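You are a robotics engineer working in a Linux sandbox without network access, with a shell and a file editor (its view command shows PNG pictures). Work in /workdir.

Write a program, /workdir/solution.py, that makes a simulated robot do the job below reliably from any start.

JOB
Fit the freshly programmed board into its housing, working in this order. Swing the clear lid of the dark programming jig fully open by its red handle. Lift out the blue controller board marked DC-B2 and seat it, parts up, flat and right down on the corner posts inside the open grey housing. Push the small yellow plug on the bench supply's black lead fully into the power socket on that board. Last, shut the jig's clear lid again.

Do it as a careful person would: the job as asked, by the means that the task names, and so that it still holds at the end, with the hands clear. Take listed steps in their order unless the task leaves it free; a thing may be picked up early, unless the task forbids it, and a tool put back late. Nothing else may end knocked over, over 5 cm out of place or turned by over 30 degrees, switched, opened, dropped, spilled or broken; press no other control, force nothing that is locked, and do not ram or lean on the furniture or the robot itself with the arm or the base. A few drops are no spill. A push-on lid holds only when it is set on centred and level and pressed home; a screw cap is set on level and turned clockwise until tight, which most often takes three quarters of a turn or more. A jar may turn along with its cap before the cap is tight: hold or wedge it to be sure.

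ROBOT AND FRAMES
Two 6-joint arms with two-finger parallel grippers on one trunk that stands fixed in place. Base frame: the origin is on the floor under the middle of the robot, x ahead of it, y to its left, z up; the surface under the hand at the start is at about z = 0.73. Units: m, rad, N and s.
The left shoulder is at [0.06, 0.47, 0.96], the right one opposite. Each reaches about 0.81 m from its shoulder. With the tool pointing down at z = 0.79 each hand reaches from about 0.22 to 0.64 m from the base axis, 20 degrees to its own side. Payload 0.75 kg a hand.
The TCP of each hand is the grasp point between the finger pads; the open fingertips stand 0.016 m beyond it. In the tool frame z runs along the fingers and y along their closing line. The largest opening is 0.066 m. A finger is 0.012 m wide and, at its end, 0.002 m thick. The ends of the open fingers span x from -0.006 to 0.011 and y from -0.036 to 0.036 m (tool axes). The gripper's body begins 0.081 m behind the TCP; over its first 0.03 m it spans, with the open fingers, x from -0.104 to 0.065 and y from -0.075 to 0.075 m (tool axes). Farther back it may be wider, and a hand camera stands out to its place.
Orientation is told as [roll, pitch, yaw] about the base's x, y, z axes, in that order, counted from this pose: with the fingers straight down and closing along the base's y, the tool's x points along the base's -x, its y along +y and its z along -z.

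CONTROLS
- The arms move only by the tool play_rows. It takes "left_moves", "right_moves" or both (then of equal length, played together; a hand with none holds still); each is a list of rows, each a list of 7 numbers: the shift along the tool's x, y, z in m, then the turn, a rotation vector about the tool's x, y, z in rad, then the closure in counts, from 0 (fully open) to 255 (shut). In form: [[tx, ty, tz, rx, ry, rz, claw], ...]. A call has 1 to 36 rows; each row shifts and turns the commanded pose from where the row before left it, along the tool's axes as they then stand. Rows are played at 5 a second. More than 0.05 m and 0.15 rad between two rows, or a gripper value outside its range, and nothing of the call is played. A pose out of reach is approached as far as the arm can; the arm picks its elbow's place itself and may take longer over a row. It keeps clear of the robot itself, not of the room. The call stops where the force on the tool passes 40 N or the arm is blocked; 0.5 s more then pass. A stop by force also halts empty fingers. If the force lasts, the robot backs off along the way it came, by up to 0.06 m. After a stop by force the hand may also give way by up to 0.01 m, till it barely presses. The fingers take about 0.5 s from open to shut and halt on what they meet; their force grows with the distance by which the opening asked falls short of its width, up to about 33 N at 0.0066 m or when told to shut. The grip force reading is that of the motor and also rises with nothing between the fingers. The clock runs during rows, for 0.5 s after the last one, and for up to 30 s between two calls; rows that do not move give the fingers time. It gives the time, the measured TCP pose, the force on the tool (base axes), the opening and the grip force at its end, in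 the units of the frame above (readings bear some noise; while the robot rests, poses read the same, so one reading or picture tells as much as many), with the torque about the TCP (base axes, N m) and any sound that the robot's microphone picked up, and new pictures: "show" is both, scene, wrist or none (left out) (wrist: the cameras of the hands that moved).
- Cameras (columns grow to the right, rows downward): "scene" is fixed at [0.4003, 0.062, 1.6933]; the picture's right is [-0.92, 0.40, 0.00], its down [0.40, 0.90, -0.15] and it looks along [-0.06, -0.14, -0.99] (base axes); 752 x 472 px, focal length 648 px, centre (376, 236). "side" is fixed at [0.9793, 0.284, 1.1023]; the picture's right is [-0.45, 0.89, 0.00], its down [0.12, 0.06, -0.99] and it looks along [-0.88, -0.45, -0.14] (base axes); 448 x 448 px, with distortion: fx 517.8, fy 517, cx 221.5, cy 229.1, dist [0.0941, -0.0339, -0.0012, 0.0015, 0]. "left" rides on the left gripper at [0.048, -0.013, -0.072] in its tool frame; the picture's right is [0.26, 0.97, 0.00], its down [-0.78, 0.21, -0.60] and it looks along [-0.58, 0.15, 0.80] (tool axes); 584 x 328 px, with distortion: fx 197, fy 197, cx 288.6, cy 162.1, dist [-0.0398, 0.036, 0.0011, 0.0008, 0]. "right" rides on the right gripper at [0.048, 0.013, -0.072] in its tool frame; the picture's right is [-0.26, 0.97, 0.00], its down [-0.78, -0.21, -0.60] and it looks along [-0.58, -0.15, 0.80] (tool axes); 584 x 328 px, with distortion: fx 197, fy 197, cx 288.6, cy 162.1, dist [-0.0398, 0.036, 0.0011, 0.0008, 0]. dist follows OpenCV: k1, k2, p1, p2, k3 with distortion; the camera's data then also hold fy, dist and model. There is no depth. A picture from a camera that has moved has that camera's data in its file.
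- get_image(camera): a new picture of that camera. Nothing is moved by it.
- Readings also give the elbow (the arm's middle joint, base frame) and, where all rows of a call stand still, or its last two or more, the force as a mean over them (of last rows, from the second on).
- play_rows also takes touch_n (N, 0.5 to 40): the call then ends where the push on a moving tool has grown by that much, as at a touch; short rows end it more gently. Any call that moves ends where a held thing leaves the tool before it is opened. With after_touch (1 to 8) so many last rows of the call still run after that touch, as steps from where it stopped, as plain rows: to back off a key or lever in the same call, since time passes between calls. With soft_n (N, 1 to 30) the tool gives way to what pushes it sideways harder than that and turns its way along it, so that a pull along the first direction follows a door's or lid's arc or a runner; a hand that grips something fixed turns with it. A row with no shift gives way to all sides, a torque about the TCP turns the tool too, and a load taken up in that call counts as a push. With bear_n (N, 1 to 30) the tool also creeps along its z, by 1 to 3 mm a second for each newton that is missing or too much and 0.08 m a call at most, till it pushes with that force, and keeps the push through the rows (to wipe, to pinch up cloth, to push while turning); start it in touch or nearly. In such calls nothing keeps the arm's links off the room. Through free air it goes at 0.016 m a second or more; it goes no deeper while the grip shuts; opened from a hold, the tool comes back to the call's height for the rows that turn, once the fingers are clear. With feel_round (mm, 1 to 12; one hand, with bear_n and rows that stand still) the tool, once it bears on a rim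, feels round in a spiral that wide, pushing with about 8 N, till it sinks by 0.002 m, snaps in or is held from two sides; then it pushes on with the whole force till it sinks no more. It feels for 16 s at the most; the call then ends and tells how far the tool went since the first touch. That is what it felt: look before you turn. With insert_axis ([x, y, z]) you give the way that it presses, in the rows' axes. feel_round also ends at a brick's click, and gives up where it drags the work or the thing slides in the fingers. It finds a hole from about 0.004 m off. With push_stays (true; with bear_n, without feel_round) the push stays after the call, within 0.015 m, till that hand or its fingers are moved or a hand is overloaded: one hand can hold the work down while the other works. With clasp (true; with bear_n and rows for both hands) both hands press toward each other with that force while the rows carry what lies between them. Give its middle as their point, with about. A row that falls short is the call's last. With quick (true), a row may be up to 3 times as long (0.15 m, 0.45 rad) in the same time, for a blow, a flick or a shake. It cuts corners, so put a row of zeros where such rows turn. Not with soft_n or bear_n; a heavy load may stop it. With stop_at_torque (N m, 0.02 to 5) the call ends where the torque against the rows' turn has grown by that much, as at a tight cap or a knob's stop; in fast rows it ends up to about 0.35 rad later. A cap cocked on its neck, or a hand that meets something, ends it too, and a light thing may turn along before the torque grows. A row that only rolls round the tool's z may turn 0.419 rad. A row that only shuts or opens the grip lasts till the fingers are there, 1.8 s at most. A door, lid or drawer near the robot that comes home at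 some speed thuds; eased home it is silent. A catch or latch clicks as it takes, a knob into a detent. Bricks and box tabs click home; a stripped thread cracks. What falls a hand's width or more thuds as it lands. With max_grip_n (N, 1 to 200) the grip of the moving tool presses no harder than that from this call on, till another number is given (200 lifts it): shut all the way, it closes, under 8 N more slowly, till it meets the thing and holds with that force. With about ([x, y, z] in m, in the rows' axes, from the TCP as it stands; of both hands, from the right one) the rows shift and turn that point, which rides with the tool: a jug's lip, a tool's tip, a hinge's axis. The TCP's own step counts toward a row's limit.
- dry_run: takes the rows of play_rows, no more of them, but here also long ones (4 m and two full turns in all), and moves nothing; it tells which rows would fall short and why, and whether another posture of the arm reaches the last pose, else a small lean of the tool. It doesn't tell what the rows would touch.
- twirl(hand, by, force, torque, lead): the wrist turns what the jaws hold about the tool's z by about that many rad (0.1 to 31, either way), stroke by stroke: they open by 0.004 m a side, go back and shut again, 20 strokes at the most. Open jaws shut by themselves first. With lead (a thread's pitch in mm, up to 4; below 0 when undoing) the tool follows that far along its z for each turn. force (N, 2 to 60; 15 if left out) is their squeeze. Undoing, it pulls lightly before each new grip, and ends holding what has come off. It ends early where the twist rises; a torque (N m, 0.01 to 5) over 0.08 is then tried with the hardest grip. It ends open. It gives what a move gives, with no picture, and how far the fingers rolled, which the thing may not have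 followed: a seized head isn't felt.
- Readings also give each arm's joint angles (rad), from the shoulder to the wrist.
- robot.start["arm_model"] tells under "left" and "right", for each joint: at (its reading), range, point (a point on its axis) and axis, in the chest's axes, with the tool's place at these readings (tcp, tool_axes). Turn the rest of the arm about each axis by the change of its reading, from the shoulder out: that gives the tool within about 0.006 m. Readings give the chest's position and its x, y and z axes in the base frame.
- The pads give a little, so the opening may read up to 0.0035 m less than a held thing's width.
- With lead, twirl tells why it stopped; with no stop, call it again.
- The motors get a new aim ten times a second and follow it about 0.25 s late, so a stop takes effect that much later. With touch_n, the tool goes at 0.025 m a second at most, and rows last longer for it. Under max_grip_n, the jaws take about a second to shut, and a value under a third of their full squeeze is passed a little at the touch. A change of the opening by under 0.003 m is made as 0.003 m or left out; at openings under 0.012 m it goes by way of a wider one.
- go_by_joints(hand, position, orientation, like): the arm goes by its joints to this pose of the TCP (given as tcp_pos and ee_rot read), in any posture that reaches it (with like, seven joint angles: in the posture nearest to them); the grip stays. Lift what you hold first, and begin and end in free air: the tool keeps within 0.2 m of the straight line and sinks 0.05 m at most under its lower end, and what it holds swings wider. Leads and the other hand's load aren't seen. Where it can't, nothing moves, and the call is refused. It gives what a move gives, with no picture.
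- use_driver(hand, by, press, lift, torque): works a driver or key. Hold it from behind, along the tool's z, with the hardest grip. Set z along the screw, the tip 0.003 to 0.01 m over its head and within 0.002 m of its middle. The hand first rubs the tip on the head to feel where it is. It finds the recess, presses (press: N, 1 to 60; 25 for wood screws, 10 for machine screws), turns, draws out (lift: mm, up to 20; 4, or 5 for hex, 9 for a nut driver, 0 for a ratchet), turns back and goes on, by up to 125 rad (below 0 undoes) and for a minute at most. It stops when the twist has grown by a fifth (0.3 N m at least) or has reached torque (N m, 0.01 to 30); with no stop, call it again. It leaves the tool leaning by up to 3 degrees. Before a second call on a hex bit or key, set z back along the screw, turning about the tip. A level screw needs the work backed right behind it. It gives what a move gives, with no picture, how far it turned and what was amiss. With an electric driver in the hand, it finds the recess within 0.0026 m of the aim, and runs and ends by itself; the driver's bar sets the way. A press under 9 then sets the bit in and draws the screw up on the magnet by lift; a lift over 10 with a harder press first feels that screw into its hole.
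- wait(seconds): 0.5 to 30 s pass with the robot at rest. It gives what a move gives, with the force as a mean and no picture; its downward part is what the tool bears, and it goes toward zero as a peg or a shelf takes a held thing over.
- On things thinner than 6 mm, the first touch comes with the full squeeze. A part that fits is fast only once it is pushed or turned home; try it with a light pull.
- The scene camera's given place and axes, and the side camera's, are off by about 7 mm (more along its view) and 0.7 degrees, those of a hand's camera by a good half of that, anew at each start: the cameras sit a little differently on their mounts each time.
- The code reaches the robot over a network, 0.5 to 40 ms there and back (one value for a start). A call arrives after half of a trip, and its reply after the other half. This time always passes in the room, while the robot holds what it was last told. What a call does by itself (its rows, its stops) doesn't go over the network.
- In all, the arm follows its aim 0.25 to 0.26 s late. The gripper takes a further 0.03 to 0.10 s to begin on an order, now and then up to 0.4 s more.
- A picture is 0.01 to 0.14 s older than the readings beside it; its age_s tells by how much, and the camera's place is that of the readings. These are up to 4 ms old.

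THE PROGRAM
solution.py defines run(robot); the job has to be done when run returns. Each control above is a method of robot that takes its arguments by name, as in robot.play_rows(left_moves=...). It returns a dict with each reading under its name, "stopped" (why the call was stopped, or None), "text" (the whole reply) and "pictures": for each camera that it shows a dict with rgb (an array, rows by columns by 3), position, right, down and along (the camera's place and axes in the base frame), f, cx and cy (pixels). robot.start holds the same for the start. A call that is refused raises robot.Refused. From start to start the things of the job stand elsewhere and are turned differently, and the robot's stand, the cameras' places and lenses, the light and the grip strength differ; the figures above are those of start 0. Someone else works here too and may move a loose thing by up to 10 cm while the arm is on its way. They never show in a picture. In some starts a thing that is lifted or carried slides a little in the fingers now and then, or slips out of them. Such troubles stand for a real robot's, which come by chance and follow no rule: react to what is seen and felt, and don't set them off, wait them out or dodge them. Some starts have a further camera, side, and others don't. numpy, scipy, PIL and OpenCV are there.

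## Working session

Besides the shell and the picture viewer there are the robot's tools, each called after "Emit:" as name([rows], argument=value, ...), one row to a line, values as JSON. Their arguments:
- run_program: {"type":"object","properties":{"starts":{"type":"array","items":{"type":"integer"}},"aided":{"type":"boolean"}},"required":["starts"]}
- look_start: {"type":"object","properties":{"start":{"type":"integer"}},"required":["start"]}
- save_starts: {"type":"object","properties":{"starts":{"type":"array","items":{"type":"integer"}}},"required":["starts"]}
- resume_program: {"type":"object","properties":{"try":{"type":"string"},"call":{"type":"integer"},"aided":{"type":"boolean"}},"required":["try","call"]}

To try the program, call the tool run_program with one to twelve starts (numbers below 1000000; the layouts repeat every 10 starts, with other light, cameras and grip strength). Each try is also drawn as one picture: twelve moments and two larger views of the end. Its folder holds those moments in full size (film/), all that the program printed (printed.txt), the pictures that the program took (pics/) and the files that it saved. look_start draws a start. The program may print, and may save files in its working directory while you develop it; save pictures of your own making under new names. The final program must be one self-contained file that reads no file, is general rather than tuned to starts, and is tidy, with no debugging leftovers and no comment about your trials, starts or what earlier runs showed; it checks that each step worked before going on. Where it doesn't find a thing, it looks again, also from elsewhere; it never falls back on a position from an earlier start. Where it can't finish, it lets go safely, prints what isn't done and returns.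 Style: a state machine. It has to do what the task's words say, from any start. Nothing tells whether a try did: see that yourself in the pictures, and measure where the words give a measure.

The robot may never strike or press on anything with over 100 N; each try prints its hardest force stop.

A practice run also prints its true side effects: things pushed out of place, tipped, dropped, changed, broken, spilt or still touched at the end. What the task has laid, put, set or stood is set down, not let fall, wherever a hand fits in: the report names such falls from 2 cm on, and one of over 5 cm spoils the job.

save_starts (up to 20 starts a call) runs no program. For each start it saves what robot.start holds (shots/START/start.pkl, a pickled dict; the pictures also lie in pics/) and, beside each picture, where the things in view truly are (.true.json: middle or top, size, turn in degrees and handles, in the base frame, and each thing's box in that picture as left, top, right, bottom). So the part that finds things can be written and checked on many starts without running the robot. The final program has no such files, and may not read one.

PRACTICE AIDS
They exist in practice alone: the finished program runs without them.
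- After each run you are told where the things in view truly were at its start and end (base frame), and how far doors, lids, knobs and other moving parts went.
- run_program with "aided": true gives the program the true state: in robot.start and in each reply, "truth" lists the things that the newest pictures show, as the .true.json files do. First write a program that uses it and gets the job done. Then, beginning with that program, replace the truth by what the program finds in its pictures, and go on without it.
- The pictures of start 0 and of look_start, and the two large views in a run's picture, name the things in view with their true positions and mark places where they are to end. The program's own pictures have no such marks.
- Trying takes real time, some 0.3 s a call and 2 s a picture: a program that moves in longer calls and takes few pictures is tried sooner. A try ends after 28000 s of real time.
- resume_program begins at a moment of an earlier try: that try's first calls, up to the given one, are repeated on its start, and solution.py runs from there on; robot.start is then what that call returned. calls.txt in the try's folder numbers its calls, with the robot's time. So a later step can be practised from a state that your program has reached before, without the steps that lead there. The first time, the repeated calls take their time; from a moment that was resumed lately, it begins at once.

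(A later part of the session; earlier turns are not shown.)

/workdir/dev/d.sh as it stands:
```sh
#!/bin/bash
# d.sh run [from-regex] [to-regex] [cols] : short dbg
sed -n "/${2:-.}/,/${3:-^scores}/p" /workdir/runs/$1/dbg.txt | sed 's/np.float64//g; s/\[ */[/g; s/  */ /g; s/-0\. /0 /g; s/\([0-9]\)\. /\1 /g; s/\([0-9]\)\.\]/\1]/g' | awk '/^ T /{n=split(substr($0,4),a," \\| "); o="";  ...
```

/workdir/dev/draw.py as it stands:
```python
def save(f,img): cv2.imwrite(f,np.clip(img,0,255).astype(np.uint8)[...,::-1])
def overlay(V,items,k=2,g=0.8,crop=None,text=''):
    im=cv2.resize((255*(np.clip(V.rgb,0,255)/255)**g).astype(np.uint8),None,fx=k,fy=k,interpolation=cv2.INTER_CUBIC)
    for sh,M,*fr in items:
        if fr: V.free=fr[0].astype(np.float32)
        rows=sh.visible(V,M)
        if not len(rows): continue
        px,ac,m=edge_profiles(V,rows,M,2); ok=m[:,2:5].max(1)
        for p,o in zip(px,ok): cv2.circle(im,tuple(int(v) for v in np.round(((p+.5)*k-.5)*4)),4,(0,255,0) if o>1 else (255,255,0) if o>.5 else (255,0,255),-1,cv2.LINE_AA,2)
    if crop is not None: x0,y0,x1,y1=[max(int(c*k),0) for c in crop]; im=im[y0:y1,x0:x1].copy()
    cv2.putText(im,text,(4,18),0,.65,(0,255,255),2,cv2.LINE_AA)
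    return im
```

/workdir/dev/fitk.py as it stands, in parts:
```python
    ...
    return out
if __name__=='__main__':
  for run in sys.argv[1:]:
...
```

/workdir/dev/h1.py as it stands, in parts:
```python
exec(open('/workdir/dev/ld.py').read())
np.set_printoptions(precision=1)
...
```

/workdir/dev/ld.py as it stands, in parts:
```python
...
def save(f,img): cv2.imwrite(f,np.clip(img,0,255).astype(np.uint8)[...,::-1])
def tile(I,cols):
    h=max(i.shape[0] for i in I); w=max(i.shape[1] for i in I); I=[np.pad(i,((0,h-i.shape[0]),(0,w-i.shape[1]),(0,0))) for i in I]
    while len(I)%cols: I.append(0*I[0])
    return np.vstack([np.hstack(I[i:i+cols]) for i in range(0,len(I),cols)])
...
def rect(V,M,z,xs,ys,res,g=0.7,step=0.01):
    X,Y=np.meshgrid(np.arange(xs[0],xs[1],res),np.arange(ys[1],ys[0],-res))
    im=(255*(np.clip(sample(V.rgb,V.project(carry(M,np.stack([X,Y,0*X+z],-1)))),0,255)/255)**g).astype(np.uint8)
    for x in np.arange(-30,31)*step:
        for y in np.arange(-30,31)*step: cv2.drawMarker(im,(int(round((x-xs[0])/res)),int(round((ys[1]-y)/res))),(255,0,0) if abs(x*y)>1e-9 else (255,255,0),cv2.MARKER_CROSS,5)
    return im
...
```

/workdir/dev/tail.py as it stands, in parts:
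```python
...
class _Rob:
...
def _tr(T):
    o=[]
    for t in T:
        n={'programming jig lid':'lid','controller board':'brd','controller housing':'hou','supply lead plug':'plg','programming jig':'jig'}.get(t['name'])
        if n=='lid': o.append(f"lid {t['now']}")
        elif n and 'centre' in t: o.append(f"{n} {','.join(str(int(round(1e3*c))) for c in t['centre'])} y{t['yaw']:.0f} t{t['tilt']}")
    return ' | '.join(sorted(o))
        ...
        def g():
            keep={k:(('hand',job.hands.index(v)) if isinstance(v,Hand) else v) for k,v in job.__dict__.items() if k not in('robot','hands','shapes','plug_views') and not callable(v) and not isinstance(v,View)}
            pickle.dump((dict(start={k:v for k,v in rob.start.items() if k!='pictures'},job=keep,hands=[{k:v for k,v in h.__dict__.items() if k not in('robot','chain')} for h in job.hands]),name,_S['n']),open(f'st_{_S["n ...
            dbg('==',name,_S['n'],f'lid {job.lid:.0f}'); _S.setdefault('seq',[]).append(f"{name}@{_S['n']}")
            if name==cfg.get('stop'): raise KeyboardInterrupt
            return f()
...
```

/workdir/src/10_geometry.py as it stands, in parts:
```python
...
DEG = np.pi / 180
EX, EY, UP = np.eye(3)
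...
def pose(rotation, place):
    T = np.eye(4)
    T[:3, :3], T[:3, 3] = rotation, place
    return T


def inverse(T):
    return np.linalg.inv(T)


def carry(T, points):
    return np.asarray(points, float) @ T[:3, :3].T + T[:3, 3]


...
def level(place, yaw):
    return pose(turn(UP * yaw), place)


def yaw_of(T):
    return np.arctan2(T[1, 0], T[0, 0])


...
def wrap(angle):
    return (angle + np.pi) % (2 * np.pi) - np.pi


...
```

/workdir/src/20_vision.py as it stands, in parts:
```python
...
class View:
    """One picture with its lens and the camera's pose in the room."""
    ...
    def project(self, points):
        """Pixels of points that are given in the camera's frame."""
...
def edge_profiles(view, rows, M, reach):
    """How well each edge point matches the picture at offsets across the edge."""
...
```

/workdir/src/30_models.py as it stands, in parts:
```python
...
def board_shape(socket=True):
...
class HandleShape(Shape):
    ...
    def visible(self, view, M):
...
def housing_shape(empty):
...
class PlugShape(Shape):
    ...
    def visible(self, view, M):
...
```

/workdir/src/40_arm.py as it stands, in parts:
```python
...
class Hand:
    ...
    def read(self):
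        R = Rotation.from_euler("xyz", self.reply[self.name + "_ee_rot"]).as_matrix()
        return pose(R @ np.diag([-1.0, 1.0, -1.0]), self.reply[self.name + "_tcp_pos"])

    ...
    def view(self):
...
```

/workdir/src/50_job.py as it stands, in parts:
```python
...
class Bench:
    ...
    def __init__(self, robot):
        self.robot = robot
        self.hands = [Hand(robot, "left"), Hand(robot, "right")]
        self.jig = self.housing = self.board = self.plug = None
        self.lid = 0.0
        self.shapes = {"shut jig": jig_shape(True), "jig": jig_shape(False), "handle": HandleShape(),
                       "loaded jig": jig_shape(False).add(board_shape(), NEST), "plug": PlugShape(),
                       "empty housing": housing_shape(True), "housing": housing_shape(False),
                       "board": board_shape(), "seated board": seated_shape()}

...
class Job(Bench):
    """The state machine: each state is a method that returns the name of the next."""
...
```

View /workdir/view/a.png

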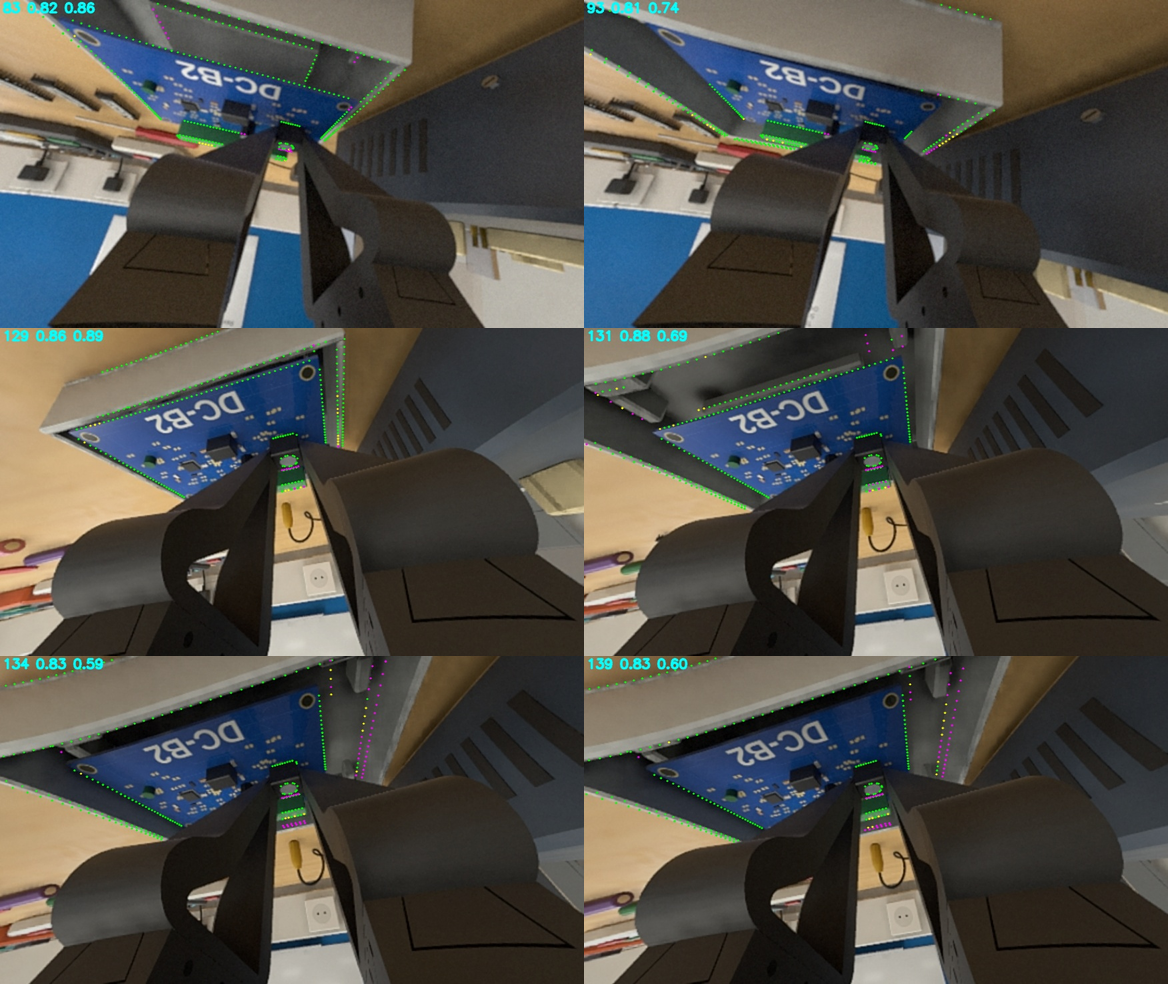

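```bash
cd /workdir && dev/d.sh 020_start2 '== seat_board 65' '== check_board 89' 140 | grep -E 'agree|^ T|at' | sed 's/.*twist/tw/' | head -24;  for s in 1 2 3 4 5 6 7 8 9; do dev/d.sh 020_start$s '== take_board' '== seat_board' | grep choice | tr '\n' ' '; echo; done; dev/d.sh 020_start6 '== open_lid' '== check_open' 150
```

```text
== seat_board 65 lid 95
 T | brd 519,77,848 y-136 t1 | hou 410,-85,746 y-135 t0 | jig 527,69,788 y-136 t0 | lid 94.9 | plg 542,-170,748 y-1 t0
67 l at [537.8 95.3 863.8] miss [-0.2 0 -0.8] 0.0 w12.9
68 l at [412.6 -44.9 862.1] miss [-5.5 -2.8 0.2] 2.0 w12.9
69 l at [410.2 -45.4 833.9] miss [-3.1 -2.3 -0.6] 1.7 w12.9
 T | brd 392,-63,820 y-136 t1
tw [2.8 -2.2 2 ] shift [-4.8 -9.8 0.3]
71 l at [417.3 -52.8 809.1] miss [-3.4 -1.1 -0.6] 1.2 w12.9
72 l at [413.9 -52.6 806.2] miss [0 -1.3 2.3] 0.8 w12.9
 T | brd 397,-67,787 y-137 t2
tw [3.2 -1.6 2.7] shift [-4.5 -7.7 2 ]
74 l at [431 -67.2 793.4] miss [-2.4 0.3 -1.9] 0.5 w12.9
75 l at [429.7 -66.6 790.6] miss [-1.1 -0.3 0.9] 0.2 w12.9
 T | brd 412,-83,770 y-137 t2
tw [1.9 -1.5 1.1] shift [-3.1 -8.2 -1.7]
77 l at [429.9 -67.6 772.9] miss [-0.5 -0.1 1.2] 0.1 w12.9
78 l at [429.4 -67 773.9] miss [0 -0.7 0.2] 0.3 w12.9
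 T | brd 411,-83,757 y-136 t1
tw [1.7 -0.8 0.8] shift [-2.3 -7.8 -2.2]
80 l at [429.3 -65.8 770.7] miss [-0.1 -1.7 0.5] 0.3 w12.9
81 l at [429.2 -68 770.6] miss [0 0.5 0.6] 0.3 w12.9
 T | brd 411,-85,754 y-135 t1
tw [1.9 -0.6 0.8] shift [-2.3 -7.9 -2.2]
83 l at [427.8 -66.1 768.3] miss [1.4 -1.2 2.9] 0.4 w12.9
 choice ['left', -90, 33, 0] 0.12 0.0s 
 choice ['left', -90, 27, 0] 0.34 0.0s  choice ['right', -90, 27, 0] 0.18 0.0s 
 choice ['left', -90, 33, 0] 0.30 0.3s 
 choice ['left', -90, 33, 0] 0.15 0.1s  choice ['right', -90, 27, 0] 3.79 2.3s 
 choice ['left', -90, 27, 0] 0.07 0.0s 
 choice ['left', -90, 39, 0] 0.40 0.7s  choice ['right', -90, 27, 0] 0.54 0.3s  choice ['right', -90, 27, 0] 0.00 0.0s 
 choice ['left', -90, 27, 0] 0.16 0.0s 
 choice ['left', -90, 33, 0] 0.16 0.1s 
 choice ['left', -90, 33, 0] 0.16 0.1s 
== open_lid 4 lid 0
 choice ['right', 1, 47] 1.78 1.0s
 choice [-90, 60] 5.09 0.2s
5 l at [493.4 100.8 925.9] miss [-1.1 -7 4.1] 1.1 w65.9
 T | brd 555,39,823 y-135 t0 | hou 445,-120,746 y-135 t0 | jig 562,32,788 y-135 t0 | lid -0.0 | plg 558,-238,748 y-11 t0
 agree l [542.1 44.7 730 ] y45.4 t0.0 twist [-4.7 2.2 5.6] shift [-13.1 3.7 2.6]
7 l grip (0,) w0.0 25.6
8 l at [479.3 152.1 877.7] miss [-7.8 -2.7 -2.2] 1.0 w0.0
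9 l at [510.6 113.2 824.7] miss [-2.1 -0.3 -1.2] 0.6 w0.0
10 l at [509.1 112 824.6] miss [-0.6 0.9 -1.1] 0.4 w0.0
11 l at [512.5 113 824.7] miss [-4 -0.1 -13.2] 1.5 F[0 0 -1] read [-6.9 5.2 18.4] w0.0
12 l at [513.2 113.6 824.8] miss [-0.7 -0.6 -0.1] 0.8 F[0 0 -8] read [1.4 -0.9 20.3] w0.0
13 r at [450.4 32.3 954.6] miss [0.9 0 2.9] 0.9 w65.9
14 r grip (0.034,) w34.0 0.1
 agree r [502.2 84 872.5] y45.4 t0.0 twist [0.4 0.6 -0.4] shift [-22.1 18.8 16 ]
16 r at [468.7 51.4 909.5] miss [1 -0.3 5.5] 0.5 w34.0
17 r at [470.1 51.4 913.6] miss [-0.4 -0.3 1.4] 0.2 w34.0
 agree r [502.2 84 872.5] y45.4 t0.0 twist [0.7 1.2 0.1] shift [-16.5 15.6 14.1]
19 r at [478 60.9 895.1] miss [0.9 -0.5 -1.4] 0.4 w34.0
 agree r [502.2 84 872.5] y45.4 t0.0 twist [0.5 1.7 0.3] shift [-19.4 15.4 13.1]
21 r at [488.2 71.1 873 ] miss [0 -1.3 -0.5] 0.5 w34.0
22 r grip (0,) w8.8 32.7
23 r at [488 71.3 872.8] miss [0.2 -0.2 0.2] 0.5 F[0 0 4] read [5.5 5.7 -13.3] w8.6
24 r at [488.4 71.4 873.4] miss [-0.2 -0.3 -0.4] 0.4 F[0 0 5.5] read [-0.7 0.9 -16.5] w8.6
25 r at [489.2 71.5 874.8] miss [-1 -0.4 -1.8] 0.5 F[0 0 7] read [-5.7 -8.1 -10 ] w8.4
26 r at [491.4 71.8 880.8] miss [-3.2 -0.7 -7.8] 1.1 F[0 0 8.5] read [-5 -6.5 -15.8] w7.6
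27 r at [493.2 72.6 883.6] miss [-5 -1.5 -10.6] 1.9 F[0 0 10] read [0.3 -0.8 -17.3] w7.6
28 r at [493.9 72.9 886.3] miss [-5.7 -1.8 -13.3] 2.4 F[0 0 11.5] read [6.4 8.2 -19.4] w7.6
29 r at [495.9 66.4 910.9] miss [10.4 -5.7 10.8] 2.1 F[0.4 -0.4 0.8] read [-6.6 3.8 -10.8] w7.3
30 r at [505.4 56.7 937.5] miss [7.6 -7.1 6.2] 2.3 F[0.5 -0.5 0.7] read [0.4 10.9 -9.8] w7.6
31 r at [522.3 39.8 961.5] miss [5 -4.7 4 ] 2.8 F[0.6 -0.6 0.6] read [-0.4 10.8 -9.3] w7.6
32 r at [542.6 19.6 978.6] miss [5.7 -5.4 3.4] 2.5 F[0.7 -0.7 0.4] read [-20.7 -4.9 -1.7] w7.8
33 r at [565.8 -2.9 987.3] miss [5.3 -5.6 3.3] 2.8 F[0.7 -0.7 0.1] read [-28.3 -8 -1.4] w8.0
34 r at [590.2 -26.1 988.1] miss [5 -5.7 1.9] 2.3 F[0.7 -0.7 -0.1] read [-33.8 -8.5 0.2] w8.2
 ! 35 play_rows stopped in row 6 (right hand): the force on the tool passed its limit at 40 N (the readings are from after the stop); the commanded po
35 r at [601.7 -35.1 986.7] miss [17.1 -19.2 -5.2] 4.2 F[0.7 -0.7 -0.3] read [34.1 15.1 6.7] w8.4
36 r at [611.5 -48.9 988 ] miss [9 -4.7 -7.1] 1.4 F[0.7 -0.7 -0.3] read [19.2 16.5 8.3] w8.0
37 r at [612.5 -54.9 987.8] miss [6.9 -1.7 -2.9] 1.7 F[0.7 -0.7 -0.3] read [-18.2 0.3 5 ] w7.8
38 r at [612.3 -56.3 987 ] miss [5.6 -3.9 -1.5] 1.0 F[0.7 -0.7 -0.3] read [23.4 15.3 3.9] w7.6
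40 r grip (0.034,) w33.6 0.1
41 r at [603.9 -114.5 1020.8] miss [2.4 -1.1 8.5] 2.1 w33.6
42 l grip (0,) w0.0 26.2
43 l at [485.3 142.1 936.4] miss [-5.8 3.7 -39.1] 5.5 w0.0
== check_open 43 lid 93
```

```bash
cd /workdir && ls runs/020_start6/film; sed -n '30,46p' runs/020_start6/calls.txt | cut -c1-150; python3 - <<'E'
import pickle
d=pickle.load(open('runs/020_start6/log.pkl','rb'))
for n,k,kw,r in d['log']:
    if n in(35,36,39,43): print(n,r['text'][:330].replace('\n',' '))
E
for s in 1 2 3 4 5 7 8 9; do dev/d.sh 020_start$s '== open_lid' '== take_board' 150 | grep -E 'choice|jig' | sed -E 's/.*(jig [^|]*).*/\1/' | head -5 | tr '\n' ';';  dev/d.sh 020_start$s '== open_lid' '== check_open' 150 | tail -2 | head -1; done
```

```text
00_0s.png
01_28s.png
02_54s.png
03_88s.png
04_112s.png
05_145s.png
06_182s.png
07_254s.png
08_318s.png
09_434s.png
10_496s.png
11_522s.png
30 73.3 s play_rows
31 76.1 s play_rows
32 78.8 s play_rows
33 81.5 s play_rows
34 84.2 s play_rows
35 85.9 s play_rows
36 88.2 s play_rows
37 90.0 s play_rows
38 91.5 s play_rows
39 92.4 s play_rows
40 94.1 s play_rows
41 96.4 s play_rows
42 97.5 s play_rows
43 99.9 s play_rows
44 106.4 s play_rows
45 108.3 s play_rows
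46 112.0 s play_rows
35 clock: 85.9 left_tcp_pos: [0.5264, 0.1102, 0.822] left_ee_rot: [0.192, -1.025, -1.035] left_wrist_force: [0.2, -0.8, -1.8] left_torque: [-0.09, -0.03, 0.07] left_width: 0.0 left_grip_force: 25.8 left_joint angles: [0.593, 0.67, 0.0, 1.798, 2.639, 0.396, -2.901] left_elbow: [0.2529, 0.3399, 1.1579] right_tcp_pos: [0.6211, -0.0505
36 clock: 88.2 left_tcp_pos: [0.5266, 0.1103, 0.8226] left_ee_rot: [0.192, -1.026, -1.037] left_wrist_force: [0.8, -0.4, -2.1] left_mean force: [0.59, -0.49, -1.23] left_torque: [-0.35, -0.19, -0.06] left_width: 0.0 left_grip_force: 26.0 left_joint angles: [0.593, 0.668, 0.0, 1.798, 2.637, 0.396, -2.899] left_elbow: [0.2529, 0.3399
39 clock: 92.4 left_tcp_pos: [0.5264, 0.1104, 0.8224] left_ee_rot: [0.192, -1.024, -1.037] left_wrist_force: [1.2, -0.9, -1.8] left_torque: [-0.25, -0.11, -0.02] left_width: 0.0 left_grip_force: 25.6 left_joint angles: [0.593, 0.668, 0.0, 1.798, 2.637, 0.396, -2.899] left_elbow: [0.2529, 0.3399, 1.1579] right_tcp_pos: [0.6303, -0.0
43 clock: 99.9 left_tcp_pos: [0.4984, 0.1384, 0.9338] left_ee_rot: [0.321, -1.178, -1.154] left_wrist_force: [12.6, -9.5, -7.9] left_mean force: [12.23, -9.55, -7.28] left_torque: [0.25, 0.25, 0.2] left_width: 0.0 left_grip_force: 25.9 left_joint angles: [0.567, 0.347, 0.0, 2.023, 2.63, 0.471, -2.897] left_elbow: [0.194, 0.385, 1.2
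 choice ['right', 1, 52] 1.20 0.7s; choice [-110, 60] 6.55 0.4s;jig 527,67,788 y-135 t0 ;39 l at [477.4 191.2 869 ] miss [-1.3 -0.1 -2 ] 0.7 w0.0
 choice ['right', 1, 47] 0.57 0.4s; choice [-110, 60] 6.55 0.2s;jig 527,67,788 y-135 t0 ;41 l at [481.4 181.4 916.2] miss [-8.5 3.7 -33.7] 4.8 w0.0
 choice ['right', 1, 37] 0.00 0.4s; choice [-120, 60] 7.48 0.2s;jig 456,-4,788 y-135 t0 ;39 l at [409 135.4 871.4] miss [-0.8 0.1 -3 ] 0.6 w0.0
 choice ['right', 1, 42] 0.06 0.3s; choice [-110, 60] 6.56 0.3s;jig 491,32,788 y-135 t0 ;jig 493,31,788 y-136 t0 ;45 l at [428.7 143.6 874.3] miss [-0.4 7.6 -11.7] 2.2 w0.0
 choice ['right', 1, 52] 0.95 0.6s; choice [-100, 60] 5.68 0.2s;jig 527,67,788 y-135 t0 ;39 l at [461.9 187.2 872.8] miss [0.9 2.2 -6.5] 0.5 w0.0
 choice ['right', 1, 47] 0.53 0.5s; choice [-100, 60] 5.69 0.3s;jig 527,67,788 y-135 t0 ;39 l at [457.9 183.9 872.9] miss [-1 -0.2 -2 ] 0.5 w0.0
 choice ['right', 1, 42] 0.14 0.4s; choice [-110, 60] 6.56 0.2s;jig 491,32,788 y-135 t0 ;38 l at [432.3 152.7 871.1] miss [-3.3 -0.2 -5 ] 1.2 w0.0
 choice ['right', 1, 47] 0.29 0.4s; choice [-110, 60] 6.55 0.2s;jig 527,67,788 y-135 t0 ;39 l at [471.6 173.6 867.8] miss [-0.5 -0.4 -0.1] 0.5 w0.0
```

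```bash
cd /workdir && python3 - <<'E'
import pickle,glob,numpy as np
np.set_printoptions(precision=4,suppress=True)
for f in sorted(glob.glob('runs/019*/log.pkl')+glob.glob('runs/020*/log.pkl')):
    d=pickle.load(open(f,'rb')); last=d['start']
    for n,k,kw,r in d['log']:
        if 'left_tcp_pos' not in r: continue
        if r.get('stopped') or k=='go_by_joints' or 'out of reach' in r['text']:
            o='right' if ('left_moves' in kw or kw.get('hand')=='left') else 'left'
            print(f[5:15],n,k,str(r['stopped'])[18:60],'| other',o,last[o+'_wrist_force'],'->',r[o+'_wrist_force'],(np.array(r[o+'_tcp_pos'])-last[o+'_tcp_pos'])*1e3)
            if n in(35,172): print('    ',r['stopped'])
        last=r
E
```

```text
019_start0 2 play_rows  | other right [-0.6, -0.6, -1.3] -> [-0.6, -0.3, -0.1] [ 0.  -0.1  0. ]
019_start0 3 go_by_joints  | other right [-0.6, -0.3, -0.1] -> [-0.4, 0.7, -1.0] [0. 0. 0.]
019_start0 66 play_rows left hand): the held thing left the tool;  | other right [4.3, 2.4, 0.6] -> [0.2, -0.3, -1.1] [-0.1  0.1 -0.2]
020_start2 35 play_rows right hand): the force on the tool passed  | other left [-0.2, 0.4, 15.9] -> [1.1, 0.7, 1.2] [0.7 0.1 0.7]
     stopped in row 6 (right hand): the force on the tool passed its limit at 40 N (the readings are from after the stop); the commanded pose is now the measured one
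020_start4 9 play_rows left hand): the force on the tool passed i | other right [4.1, 3.4, 1.9] -> [2.4, 2.2, 2.8] [ 0.  -0.2  0.1]
020_start4 76 play_rows left hand): the held thing left the tool;  | other right [2.0, 1.0, 0.7] -> [4.1, 1.7, 4.6] [0. 0. 0.]
020_start5 172 play_rows right hand): the force on the tool passed  | other left [-0.3, -0.3, -0.1] -> [1.0, -0.2, 0.2] [0. 0. 0.]
     stopped in row 2 (right hand): the force on the tool passed its limit at 40 N (the readings are from after the stop); the commanded pose is now the measured one
020_start6 35 play_rows right hand): the force on the tool passed  | other left [-1.0, 0.1, 22.1] -> [0.2, -0.8, -1.8] [ 0.  -0.4 -0.2]
     stopped in row 6 (right hand): the force on the tool passed its limit at 40 N (the readings are from after the stop); the commanded pose is now the measured one
```

```bash
cd /workdir && dev/d.sh 020_start4 '== open_lid' '== check_open' 130 | head -30; python3 - <<'E'
import pickle,glob,numpy as np
for s in (4,6,8,3):
    d=pickle.load(open(f'runs/020_start{s}/log.pkl','rb'))
    for n,k,kw,r in d['log']:
        if n in(8,9,10) and 'left_tcp_pos' in r: print(s,n,len(kw.get('left_moves',[])),r['left_joint angles'],r['left_wrist_force'],r['left_torque'])
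E
```

```text
== open_lid 4 lid 0
 choice ['right', 1, 42] 0.06 0.3s
 choice [-110, 60] 6.56 0.3s
5 l at [430.4 91.9 924.4] miss [0.7 -1.7 5.6] 0.8 w65.9
 T | brd 484,39,823 y-135 t0 | hou 375,-120,746 y-135 t0 | jig 491,32,788 y-135 t0 | lid -0.0 | plg 433,-291,748 y-3 t0
 agree l [480 40.1 730 ] y44.3 t0.0 twist [1.5 0.9 0.2] shift [-1.2 4.3 -4.5]
7 l grip (0,) w0.0 24.6
8 l at [426.7 155.3 876.2] miss [2.4 3 -0.8] 0.7 w0.0
 ! 9 play_rows stopped in row 8 (left hand): the force on the tool passed its limit at 40 N (the readings are from after the stop)
9 l at [443.1 118.8 828.3] miss [7.4 -7.9 -4.9] 1.1 w0.0
10 l at [450.8 115.6 818 ] miss [-0.3 -4.7 5.4] 0.9 w0.0
11 l at [450.6 114.9 818.7] miss [-0.1 -4 4.7] 0.8 w0.0
12 l at [451.7 113.6 820.7] miss [-1.2 -2.7 2.7] 0.6 w0.0
13 l at [450.4 110.5 813.7] miss [0.1 0.4 -2.3] 0.3 F[0 0 -1] read [-16.5 17.3 12.2] w0.0
14 l at [450.7 110.7 813.5] miss [-0.3 -0.2 0.2] 0.9 F[0 0 -8] read [-13 14.1 21.4] w0.0
15 r at [389.1 33 945.7] miss [3.6 0.1 14.9] 1.8 w65.9
16 r grip (0.034,) w33.9 0.1
 T | brd 486,39,823 y-136 t0 | jig 493,31,788 y-136 t0 | lid 0.1
 agree r [440.9 80.1 872.5] y44.3 t0.0 twist [0.7 0.6 -1.8] shift [-9.1 2.7 3.5]
18 r at [412.6 50.3 909.6] miss [-2.9 -0.7 6.9] 0.8 w33.9
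19 r at [408.3 49.8 911.8] miss [1.4 -0.2 4.7] 0.5 w33.9
20 r at [412.3 48.3 918.2] miss [-2.6 1.3 -1.7] 0.4 w33.9
 T | brd 486,39,824 y-136 t0
 agree r [440.9 80.1 872.5] y44.3 t0.0 twist [1.1 0.8 -2.9] shift [-6.7 1.2 1.9]
22 r at [415.5 58.5 892 ] miss [2.6 -0.6 2.5] 0.6 w33.9
23 r at [418.6 56.9 894.4] miss [-0.5 1 0.1] 0.3 w33.9
 agree r [440.9 80.1 872.5] y44.3 t0.0 twist [1.1 1.3 -2 ] shift [-4.7 1.8 2.7]
25 r at [425.3 65.8 870.3] miss [1.3 0.3 2.2] 0.2 w33.9
26 r at [427.7 65.5 872.6] miss [-1.1 0.6 -0.1] 0.4 w33.9
27 r grip (0,) w9.0 33.1
4 8 21 [0.487, 0.363, 0.0, 2.155, 2.04, 0.665, -2.503] [2.6, 0.8, 5.8] [-0.3, -0.01, -0.22]
4 9 15 [0.553, 0.559, 0.0, 2.016, 2.171, 0.653, -2.606] [-2.7, 1.8, -1.5] [-0.33, -0.07, -0.08]
4 10 11 [0.559, 0.6, 0.0, 1.984, 2.217, 0.649, -2.637] [-9.9, 12.9, 5.9] [-0.4, -0.11, -0.14]
6 8 26 [0.564, 0.428, 0.0, 2.012, 2.529, 0.368, -2.806] [14.1, -6.5, -9.8] [-0.28, -0.23, -0.19]
6 9 15 [0.599, 0.661, 0.0, 1.799, 2.618, 0.374, -2.873] [-4.1, 4.5, 4.5] [-0.29, -0.24, -0.21]
6 10 11 [0.599, 0.661, 0.0, 1.801, 2.597, 0.38, -2.854] [-2.4, 1.7, 7.8] [-0.16, -0.14, -0.18]
8 8 21 [0.511, 0.351, 0.0, 2.157, 2.054, 0.583, -2.517] [3.5, -0.3, 3.9] [-0.21, -0.04, -0.25]
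8 9 15 [0.59, 0.583, 0.0, 1.983, 2.22, 0.564, -2.637] [-7.3, 4.1, 4.6] [0.27, 0.02, 0.19]
8 10 11 [0.586, 0.578, 0.0, 1.984, 2.227, 0.564, -2.646] [5.0, -4.7, -12.4] [-0.3, -0.06, -0.06]
3 8 19 [0.536, 0.377, 0.0, 2.103, 1.848, 0.661, -2.375] [3.2, -0.1, 5.0] [-0.29, 0.07, -0.36]
3 9 15 [0.635, 0.597, 0.0, 1.944, 2.033, 0.618, -2.503] [-4.9, 5.7, 5.2] [-0.24, -0.03, -0.23]
3 10 11 [0.628, 0.595, 0.0, 1.943, 2.023, 0.621, -2.503] [5.3, -1.2, -9.5] [-0.42, 0.04, -0.26]
```

```bash
cd /workdir && cp -r src dev/src_old3
ls runs/020_start6 | grep -v st_ | tr '\n' ' '
cat > dev/replay.py <<'E'
"""replay.py run srcdir : replays a logged run offline, records the inputs of find() with the truth"""
import sys,glob,pickle,copy
run,srcdir=sys.argv[1:3]
for _f in sorted(glob.glob(srcdir+'/*.py')): exec(compile(open(_f).read(),_f,'exec'))
def dbg(*a): pass
d=pickle.load(open(f'/workdir/runs/{run}/log.pkl','rb'))
class Fake:
    Refused=KeyError
    def __init__(s): s.start=d['start']; s.i=0; s.truth={}
    def __getattr__(s,k):
        def f(**kw):
            n,kk,kw0,r=d['log'][s.i]; s.i+=1
            assert kk==k,(n,k,kk)
            for t in r.get('truth') or []:
                if 'centre' in t: s.truth[t['name']]=t
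            return r
        return f
rob=Fake(); job=Job(rob); rec=[]; names={id(v):k for k,v in job.shapes.items()}
_find=find
def find(view,shape,guess,reach,turns,spread,least):
    r=_find(view,shape,guess,reach,turns,spread,least)
    import inspect
    st=[f.function for f in inspect.stack()[1:5]]
    rec.append(dict(n=rob.i,name=names[id(shape)],view=dict(copy.deepcopy(view.__dict__),rgb=view.rgb.astype(np.uint8)),guess=guess,reach=reach,spread=spread,least=least,res=r,stack=st,
        truth=copy.deepcopy(rob.truth),held=None if job.held is None or job.hand is None else job.hand.pose@job.held))
    return r
try: job.run()
except AssertionError as e: print('diverged',e)
pickle.dump(rec,open(f'/workdir/runs/{run}/finds.pkl','wb')); print(run,len(rec),rob.i,len(d['log']))
E
nproc; time (for s in 1 2 3 4 5 6 7 8 9; do OMP_NUM_THREADS=1 python3 dev/replay.py 020_start$s dev/src_old3 & done; wait)
```

```text
calls.txt dbg.txt film film.png log.pkl ov pics printed.txt solution.py sur_196.pkl 2Traceback (most recent call last):
  File "/workdir/dev/replay.py", line 6, in <module>
    d=pickle.load(open(f'/workdir/runs/{run}/log.pkl','rb'))
                  ~~~~^^^^^^^^^^^^^^^^^^^^^^^^^^^^^^^^^^^^^
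FileNotFoundError: [Errno 2] No such file or directory: '/workdir/runs/<function run at 0x7f59a6b2a980>/log.pkl'
Traceback (most recent call last):
  File "/workdir/dev/replay.py", line 6, in <module>
    d=pickle.load(open(f'/workdir/runs/{run}/log.pkl','rb'))
                  ~~~~^^^^^^^^^^^^^^^^^^^^^^^^^^^^^^^^^^^^^
FileNotFoundError: [Errno 2] No such file or directory: '/workdir/runs/<function run at 0x7fc1f525e980>/log.pkl'
Traceback (most recent call last):
  File "/workdir/dev/replay.py", line 6, in <module>
    d=pickle.load(open(f'/workdir/runs/{run}/log.pkl','rb'))
                  ~~~~^^^^^^^^^^^^^^^^^^^^^^^^^^^^^^^^^^^^^
FileNotFoundError: [Errno 2] No such file or directory: '/workdir/runs/<function run at 0x7fb1b6daa980>/log.pkl'
Traceback (most recent call last):
  File "/workdir/dev/replay.py", line 6, in <module>
    d=pickle.load(open(f'/workdir/runs/{run}/log.pkl','rb'))
                  ~~~~^^^^^^^^^^^^^^^^^^^^^^^^^^^^^^^^^^^^^
FileNotFoundError: [Errno 2] No such file or directory: '/workdir/runs/<function run at 0x7fb6458a2980>/log.pkl'
Traceback (most recent call last):
  File "/workdir/dev/replay.py", line 6, in <module>
    d=pickle.load(open(f'/workdir/runs/{run}/log.pkl','rb'))
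                  ~~~~^^^^^^^^^^^^^^^^^^^^^^^^^^^^^^^^^^^^^
FileNotFoundError: [Errno 2] No such file or directory: '/workdir/runs/<function run at 0x7fc5b205e980>/log.pkl'
Traceback (most recent call last):
  File "/workdir/dev/replay.py", line 6, in <module>
    d=pickle.load(open(f'/workdir/runs/{run}/log.pkl','rb'))
                  ~~~~^^^^^^^^^^^^^^^^^^^^^^^^^^^^^^^^^^^^^
FileNotFoundError: [Errno 2] No such file or directory: '/workdir/runs/<function run at 0x7f08a38a2980>/log.pkl'
Traceback (most recent call last):
  File "/workdir/dev/replay.py", line 6, in <module>
    d=pickle.load(open(f'/workdir/runs/{run}/log.pkl','rb'))
                  ~~~~^^^^^^^^^^^^^^^^^^^^^^^^^^^^^^^^^^^^^
FileNotFoundError: [Errno 2] No such file or directory: '/workdir/runs/<function run at 0x7f5004646980>/log.pkl'
Traceback (most recent call last):
  File "/workdir/dev/replay.py", line 6, in <module>
    d=pickle.load(open(f'/workdir/runs/{run}/log.pkl','rb'))
                  ~~~~^^^^^^^^^^^^^^^^^^^^^^^^^^^^^^^^^^^^^
FileNotFoundError: [Errno 2] No such file or directory: '/workdir/runs/<function run at 0x7f6cb9b62980>/log.pkl'
Traceback (most recent call last):
  File "/workdir/dev/replay.py", line 6, in <module>
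    d=pickle.load(open(f'/workdir/runs/{run}/log.pkl','rb'))
                  ~~~~^^^^^^^^^^^^^^^^^^^^^^^^^^^^^^^^^^^^^
FileNotFoundError: [Errno 2] No such file or directory: '/workdir/runs/<function run at 0x7f2a0bb62980>/log.pkl'

real	0m1.655s
user	0m2.920s
sys	0m0.342s
```

```bash
cd /workdir && sed -i 's/^run,srcdir/RUN,srcdir/; s/{run}/{RUN}/g; s/print(run,/print(RUN,/' dev/replay.py && time (for s in 1 2 3 4 5 6 7 8 9; do echo $s; done | OMP_NUM_THREADS=1 xargs -P2 -I{} python3 dev/replay.py 020_start{} dev/src_old3 2>&1 | tail -20)
cat > dev/ev1.py <<'E'
exec(open('/workdir/dev/ld.py').read())
np.set_printoptions(precision=1)
def mk(d):
    v=View.__new__(View); v.__dict__.update(d); v.rgb=v.rgb.astype(np.float32); return v
def tpose(t,dz,flip=180): return level(np.array(t['centre'])+UP*dz,(t['yaw']+flip)*DEG)
def relerr(r,H):
    T=r['truth']; B=tpose(T['controller board'],-.004); Ht=tpose(T['controller housing'],-.016)
    a=inverse(H)@r['held']; b=inverse(Ht)@B
    return np.r_[(a[:3,3]-b[:3,3])*1e3,wrap(yaw_of(a)-yaw_of(b))/DEG],b[2,3]*1e3-13
if __name__=='__main__':
  for s in range(1,10):
    o=[]
    for r in pickle.load(open(f'/workdir/runs/020_start{s}/finds.pkl','rb')):
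        if 'seat_board' in r['stack'] and r['name']=='empty housing' and 'sight' in r['stack'] and r['res'] is not None:
            e,h=relerr(r,r['res']); o.append(f"{r['n']}:h{h:.0f}"+' '.join(f'{x:.0f}' for x in e).join('[]').replace('-0','0'))
    print(s,*o)
E
python3 dev/ev1.py
```

```text
020_start1 29 165 166
020_start2 45 239 240
Not done: plug the supply lead in; shut the jig's lid
020_start3 19 189 190
020_start4 34 188 189
020_start5 42 226 227
020_start6 53 260 261
020_start7 27 148 149
020_start8 27 145 146
020_start9 27 147 148
1 64:h73[0 -1 0 0] 66:h46[-1 0 1 0] 68:h28[0 -1 0 1] 73:h10[-1 -1 0 0] 78:h8[-2 0 0 1]
2 70:h73[-3 -1 2 1] 73:h40[-2 0 4 2] 76:h23[-2 0 1 1] 79:h10[-1 0 0 0] 82:h7[-1 0 0 1] 118:h64[2 1 4 -1] 121:h41[0 2 5 -2] 124:h24[-2 2 4 0] 129:h8[-1 2 1 0] 131:h6[-1 2 2 0]
3 63:h71[-1 0 0 -1] 65:h45[-3 3 4 0] 67:h23[-2 0 1 1] 69:h10[-2 -1 1 1] 74:h8[-1 1 0 1]
4 100:h64[-3 -2 0 1] 102:h43[-1 0 1 2] 104:h27[0 0 0 1] 108:h11[0 1 0 0] 112:h7[0 1 1 0]
5 63:h74[1 -4 -5 0] 74:h73[1 -4 -5 0] 93:h76[-1 -1 3 0] 95:h43[-2 0 4 0] 97:h25[-2 0 3 1] 99:h9[0 -1 -1 -1] 104:h7[-1 0 0 -1]
6 73:h77[-2 0 0 0] 78:h44[-1 -1 1 1] 83:h29[-2 -1 1 1] 88:h8[-1 1 0 2] 93:h10[-2 1 1 2] 127:h52[-1 4 13 0] 129:h29[-3 5 13 -1] 131:h16[12 2 5 -1] 134:h6[9 2 5 -1] 139:h5[9 2 5 -2] 168:h67[-2 -2 0 0] 170:h42[-2 -2 3 0] 172:h26[-1 0 1 1] 176:h10[-1 1 1 0] 180:h8[0 1 1 0]
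7 62:h75[-4 -1 0 1] 64:h44[-2 -2 1 3] 66:h27[-2 0 1 1] 71:h10[-2 0 1 0] 74:h7[-2 0 1 0]
8 60:h73[2 -1 -1 -1] 62:h45[1 -1 0 -1] 64:h29[0 0 0 0] 67:h11[-1 -1 0 0] 69:h8[-1 1 0 0]
9 63:h72[0 0 -1 0] 65:h45[0 0 1 0] 67:h28[-2 0 1 0] 72:h10[-2 0 1 1] 74:h8[-2 0 0 0]
real	0m33.593s
user	1m3.446s
sys	0m1.030s
```

```bash
cd /workdir && cat dev/draw.py; python3 - <<'E'
import cv2,numpy as np
I=[cv2.imread(f'runs/020_start{s}/ov/{n:03d}.jpg')[0:300,0:700] for s,n in ((9,67),(9,74),(7,66),(7,74))]
I=[(255*(i/255.)**.75).astype(np.uint8) for i in I]
cv2.imwrite('view/a.png',np.vstack([np.hstack(I[:2]),np.hstack(I[2:])]))
E
```

```text
def save(f,img): cv2.imwrite(f,np.clip(img,0,255).astype(np.uint8)[...,::-1])
def overlay(V,items,k=2,g=0.8,crop=None,text=''):
    im=cv2.resize((255*(np.clip(V.rgb,0,255)/255)**g).astype(np.uint8),None,fx=k,fy=k,interpolation=cv2.INTER_CUBIC)
    for sh,M,*fr in items:
        if fr: V.free=fr[0].astype(np.float32)
        rows=sh.visible(V,M)
        if not len(rows): continue
        px,ac,m=edge_profiles(V,rows,M,2); ok=m[:,2:5].max(1)
        for p,o in zip(px,ok): cv2.circle(im,tuple(int(v) for v in np.round(((p+.5)*k-.5)*4)),4,(0,255,0) if o>1 else (255,255,0) if o>.5 else (255,0,255),-1,cv2.LINE_AA,2)
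    if crop is not None: x0,y0,x1,y1=[max(int(c*k),0) for c in crop]; im=im[y0:y1,x0:x1].copy()
    cv2.putText(im,text,(4,18),0,.65,(0,255,255),2,cv2.LINE_AA)
    return im
```

View /workdir/view/a.png

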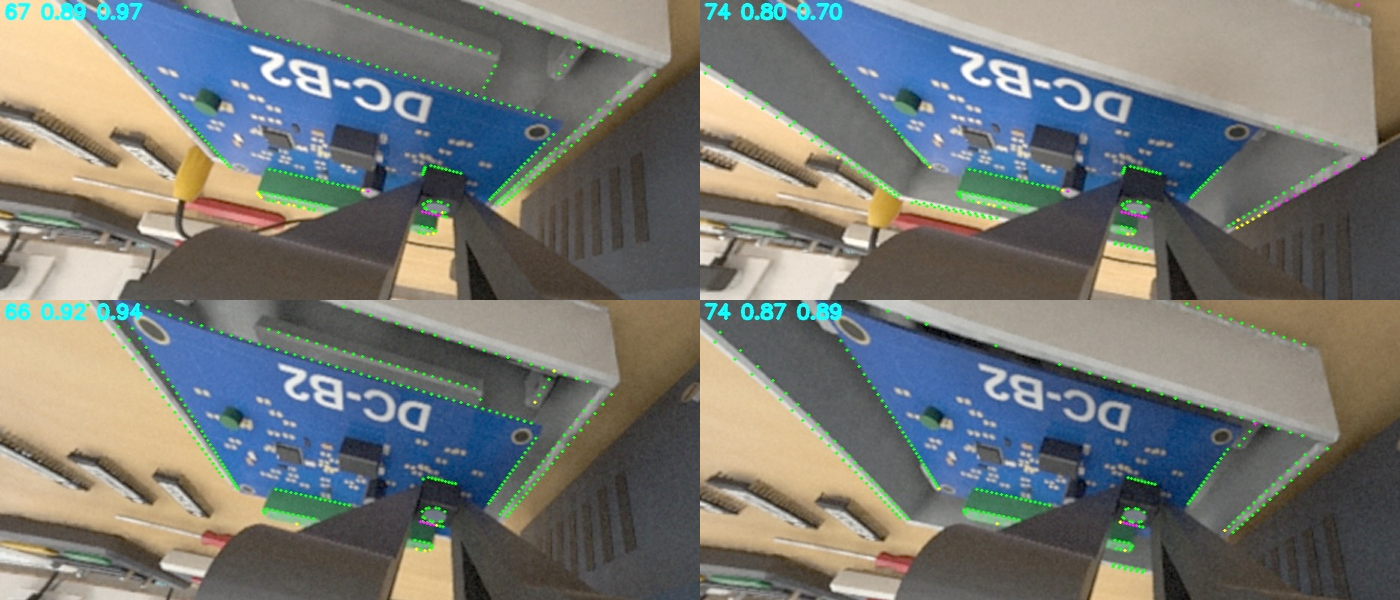

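```bash
cd /workdir && python3 - <<'E'
exec(open('dev/ev1.py').read().split("if __name__")[0])
I=[]
for s,n in ((9,67),(7,66),(2,76)):
    r=[r for r in pickle.load(open(f'runs/020_start{s}/finds.pkl','rb')) if r['n']==n][0]
    v=mk(r['view']); M=inverse(v.pose)@r['held']; v.free[:]=1
    c=v.project(carry(M,[.05,.015,0]))
    I.append(overlay(v,[(board_shape(),M)],4,0.7,(c[0]-65,c[1]-45,c[0]+50,c[1]+55)))
save('view/a.png',tile(I,3))
E
```

```text
(no output)
```

View /workdir/view/a.png

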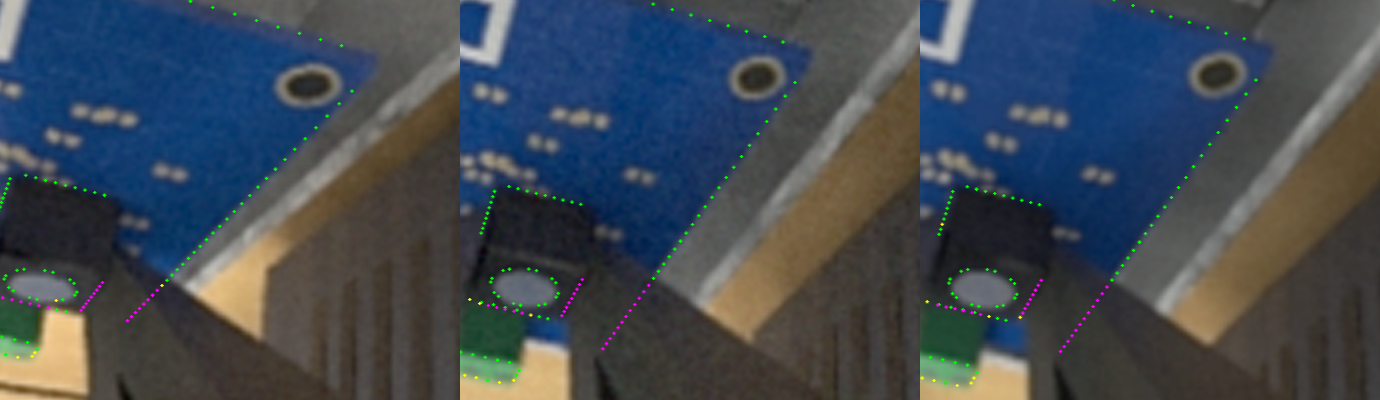

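```bash
cd /workdir && python3 - <<'E'
exec(open('dev/ev1.py').read().split("if __name__")[0])
from collections import defaultdict
R=defaultdict(list)
for nm,sh in (('H',housing_shape(True)),('B',board_shape())):
  for s in (1,2,3,4,5,7,8,9):
    for r in pickle.load(open(f'/workdir/runs/020_start{s}/finds.pkl','rb')):
        if 'seat_board' in r['stack'] and r['name']=='empty housing' and 'sight' in r['stack'] and r['res'] is not None:
            e,h=relerr(r,r['res'])
            if h>32 or (nm=='B' and h<20): continue
            v=mk(r['view'])
            if nm=='B':
                v.free[:]=1
            T=r['res'] if nm=='H' else r['held']
            M=inverse(v.pose)@T; rows=sh.visible(v,M); px,ac,m=edge_profiles(v,rows,M,6); mid=m[:,1:-1]; k=mid.argmax(1); n=np.arange(len(k))
            l,c,rr=m[n,k],m[n,k+1],m[n,k+2]; f=k-6+np.clip(.5*(rr-l)/np.maximum(2*c-l-rr,1e-6),-.5,.5)
            for row,ff,cc in zip(rows,f,c):
                a=np.argmax(abs(row[3:6])); p=row[:3].copy(); p[a]=0
                if abs(row[3:6]).max()>.99: R[(nm,'xyz'[a],tuple(np.round(p*1e3,1)))].append((ff,cc))
for k,v in sorted(R.items()):
    v=np.array(v); g=v[:,1]>.7
    if len(v)>30 and g.sum()>5: print(k[0],k[1],*k[2],'n',len(v),'good',g.mean().round(2),'res',np.percentile(v[g,0],[25,50,75]),'str',np.median(v[:,1]).round(1))
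E
```

```text
B x 0.0 -33.5 9.8 n 306 good 0.43 res [-0.2  0.4  2.3] str 0.3
B x 0.0 -25.5 0.0 n 272 good 0.54 res [0.  0.2 0.3] str 1.1
B x 0.0 -25.5 9.8 n 306 good 0.46 res [-0.3 -0.2 -0. ] str 0.4
B x 0.0 -8.5 10.5 n 81 good 0.41 res [-0.5  6.2  6.5] str 0.5
B x 0.0 4.5 0.0 n 81 good 1.0 res [-0.1  0.   0.2] str 2.3
B x 0.0 35.0 -1.6 n 432 good 0.9 res [-0.2 -0.   0.1] str 2.3
B y -50.0 0.0 0.0 n 297 good 0.98 res [-0.1  0.   0.1] str 2.5
B y 23.5 0.0 0.0 n 63 good 1.0 res [-0.3  0.   0.4] str 1.7
B y 50.0 0.0 0.0 n 281 good 0.69 res [-0.2  0.1  0.3] str 2.7
H x 0.0 -50.0 32.0 n 135 good 1.0 res [-1.3 -1.  -0.3] str 1.9
H x 0.0 -46.8 32.0 n 130 good 1.0 res [0.  0.3 1. ] str 3.9
H x 0.0 21.6 10.5 n 168 good 1.0 res [-0.2 -0.1  0. ] str 4.0
H x 0.0 46.8 32.0 n 532 good 1.0 res [-0.2 -0.   0.1] str 4.9
H x 0.0 50.0 0.0 n 199 good 1.0 res [-0.1  0.2  0.7] str 1.3
H y -65.0 0.0 32.0 n 505 good 0.98 res [-0.8 -0.4 -0.1] str 1.7
H y -61.8 0.0 32.0 n 463 good 0.99 res [0.1 0.3 0.6] str 3.7
H y 54.0 0.0 17.0 n 97 good 0.92 res [0.1 0.9 1.7] str 2.4
H y 61.8 0.0 32.0 n 495 good 0.94 res [-0.1  0.1  0.4] str 2.0
H y 65.0 0.0 32.0 n 538 good 0.91 res [-0.3 -0.1  0.1] str 1.5
```

```bash
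cd /workdir && python3 - <<'E'
exec(open('dev/ev1.py').read().split("if __name__")[0])
I=[]
for s in (7,8):
  rs=[r for r in pickle.load(open(f'runs/020_start{s}/finds.pkl','rb')) if 'take_board' in r['stack'] and r['name']=='board']
  for r in (rs[0],):
    v=mk(r['view']); M=inverse(v.pose)@r['res']; I.append(rect(v,M,0,(-.055,.055),(-.04,.04),.00016,.7))
save('view/a.png',tile(I,2))
E
```

```text
(no output)
```

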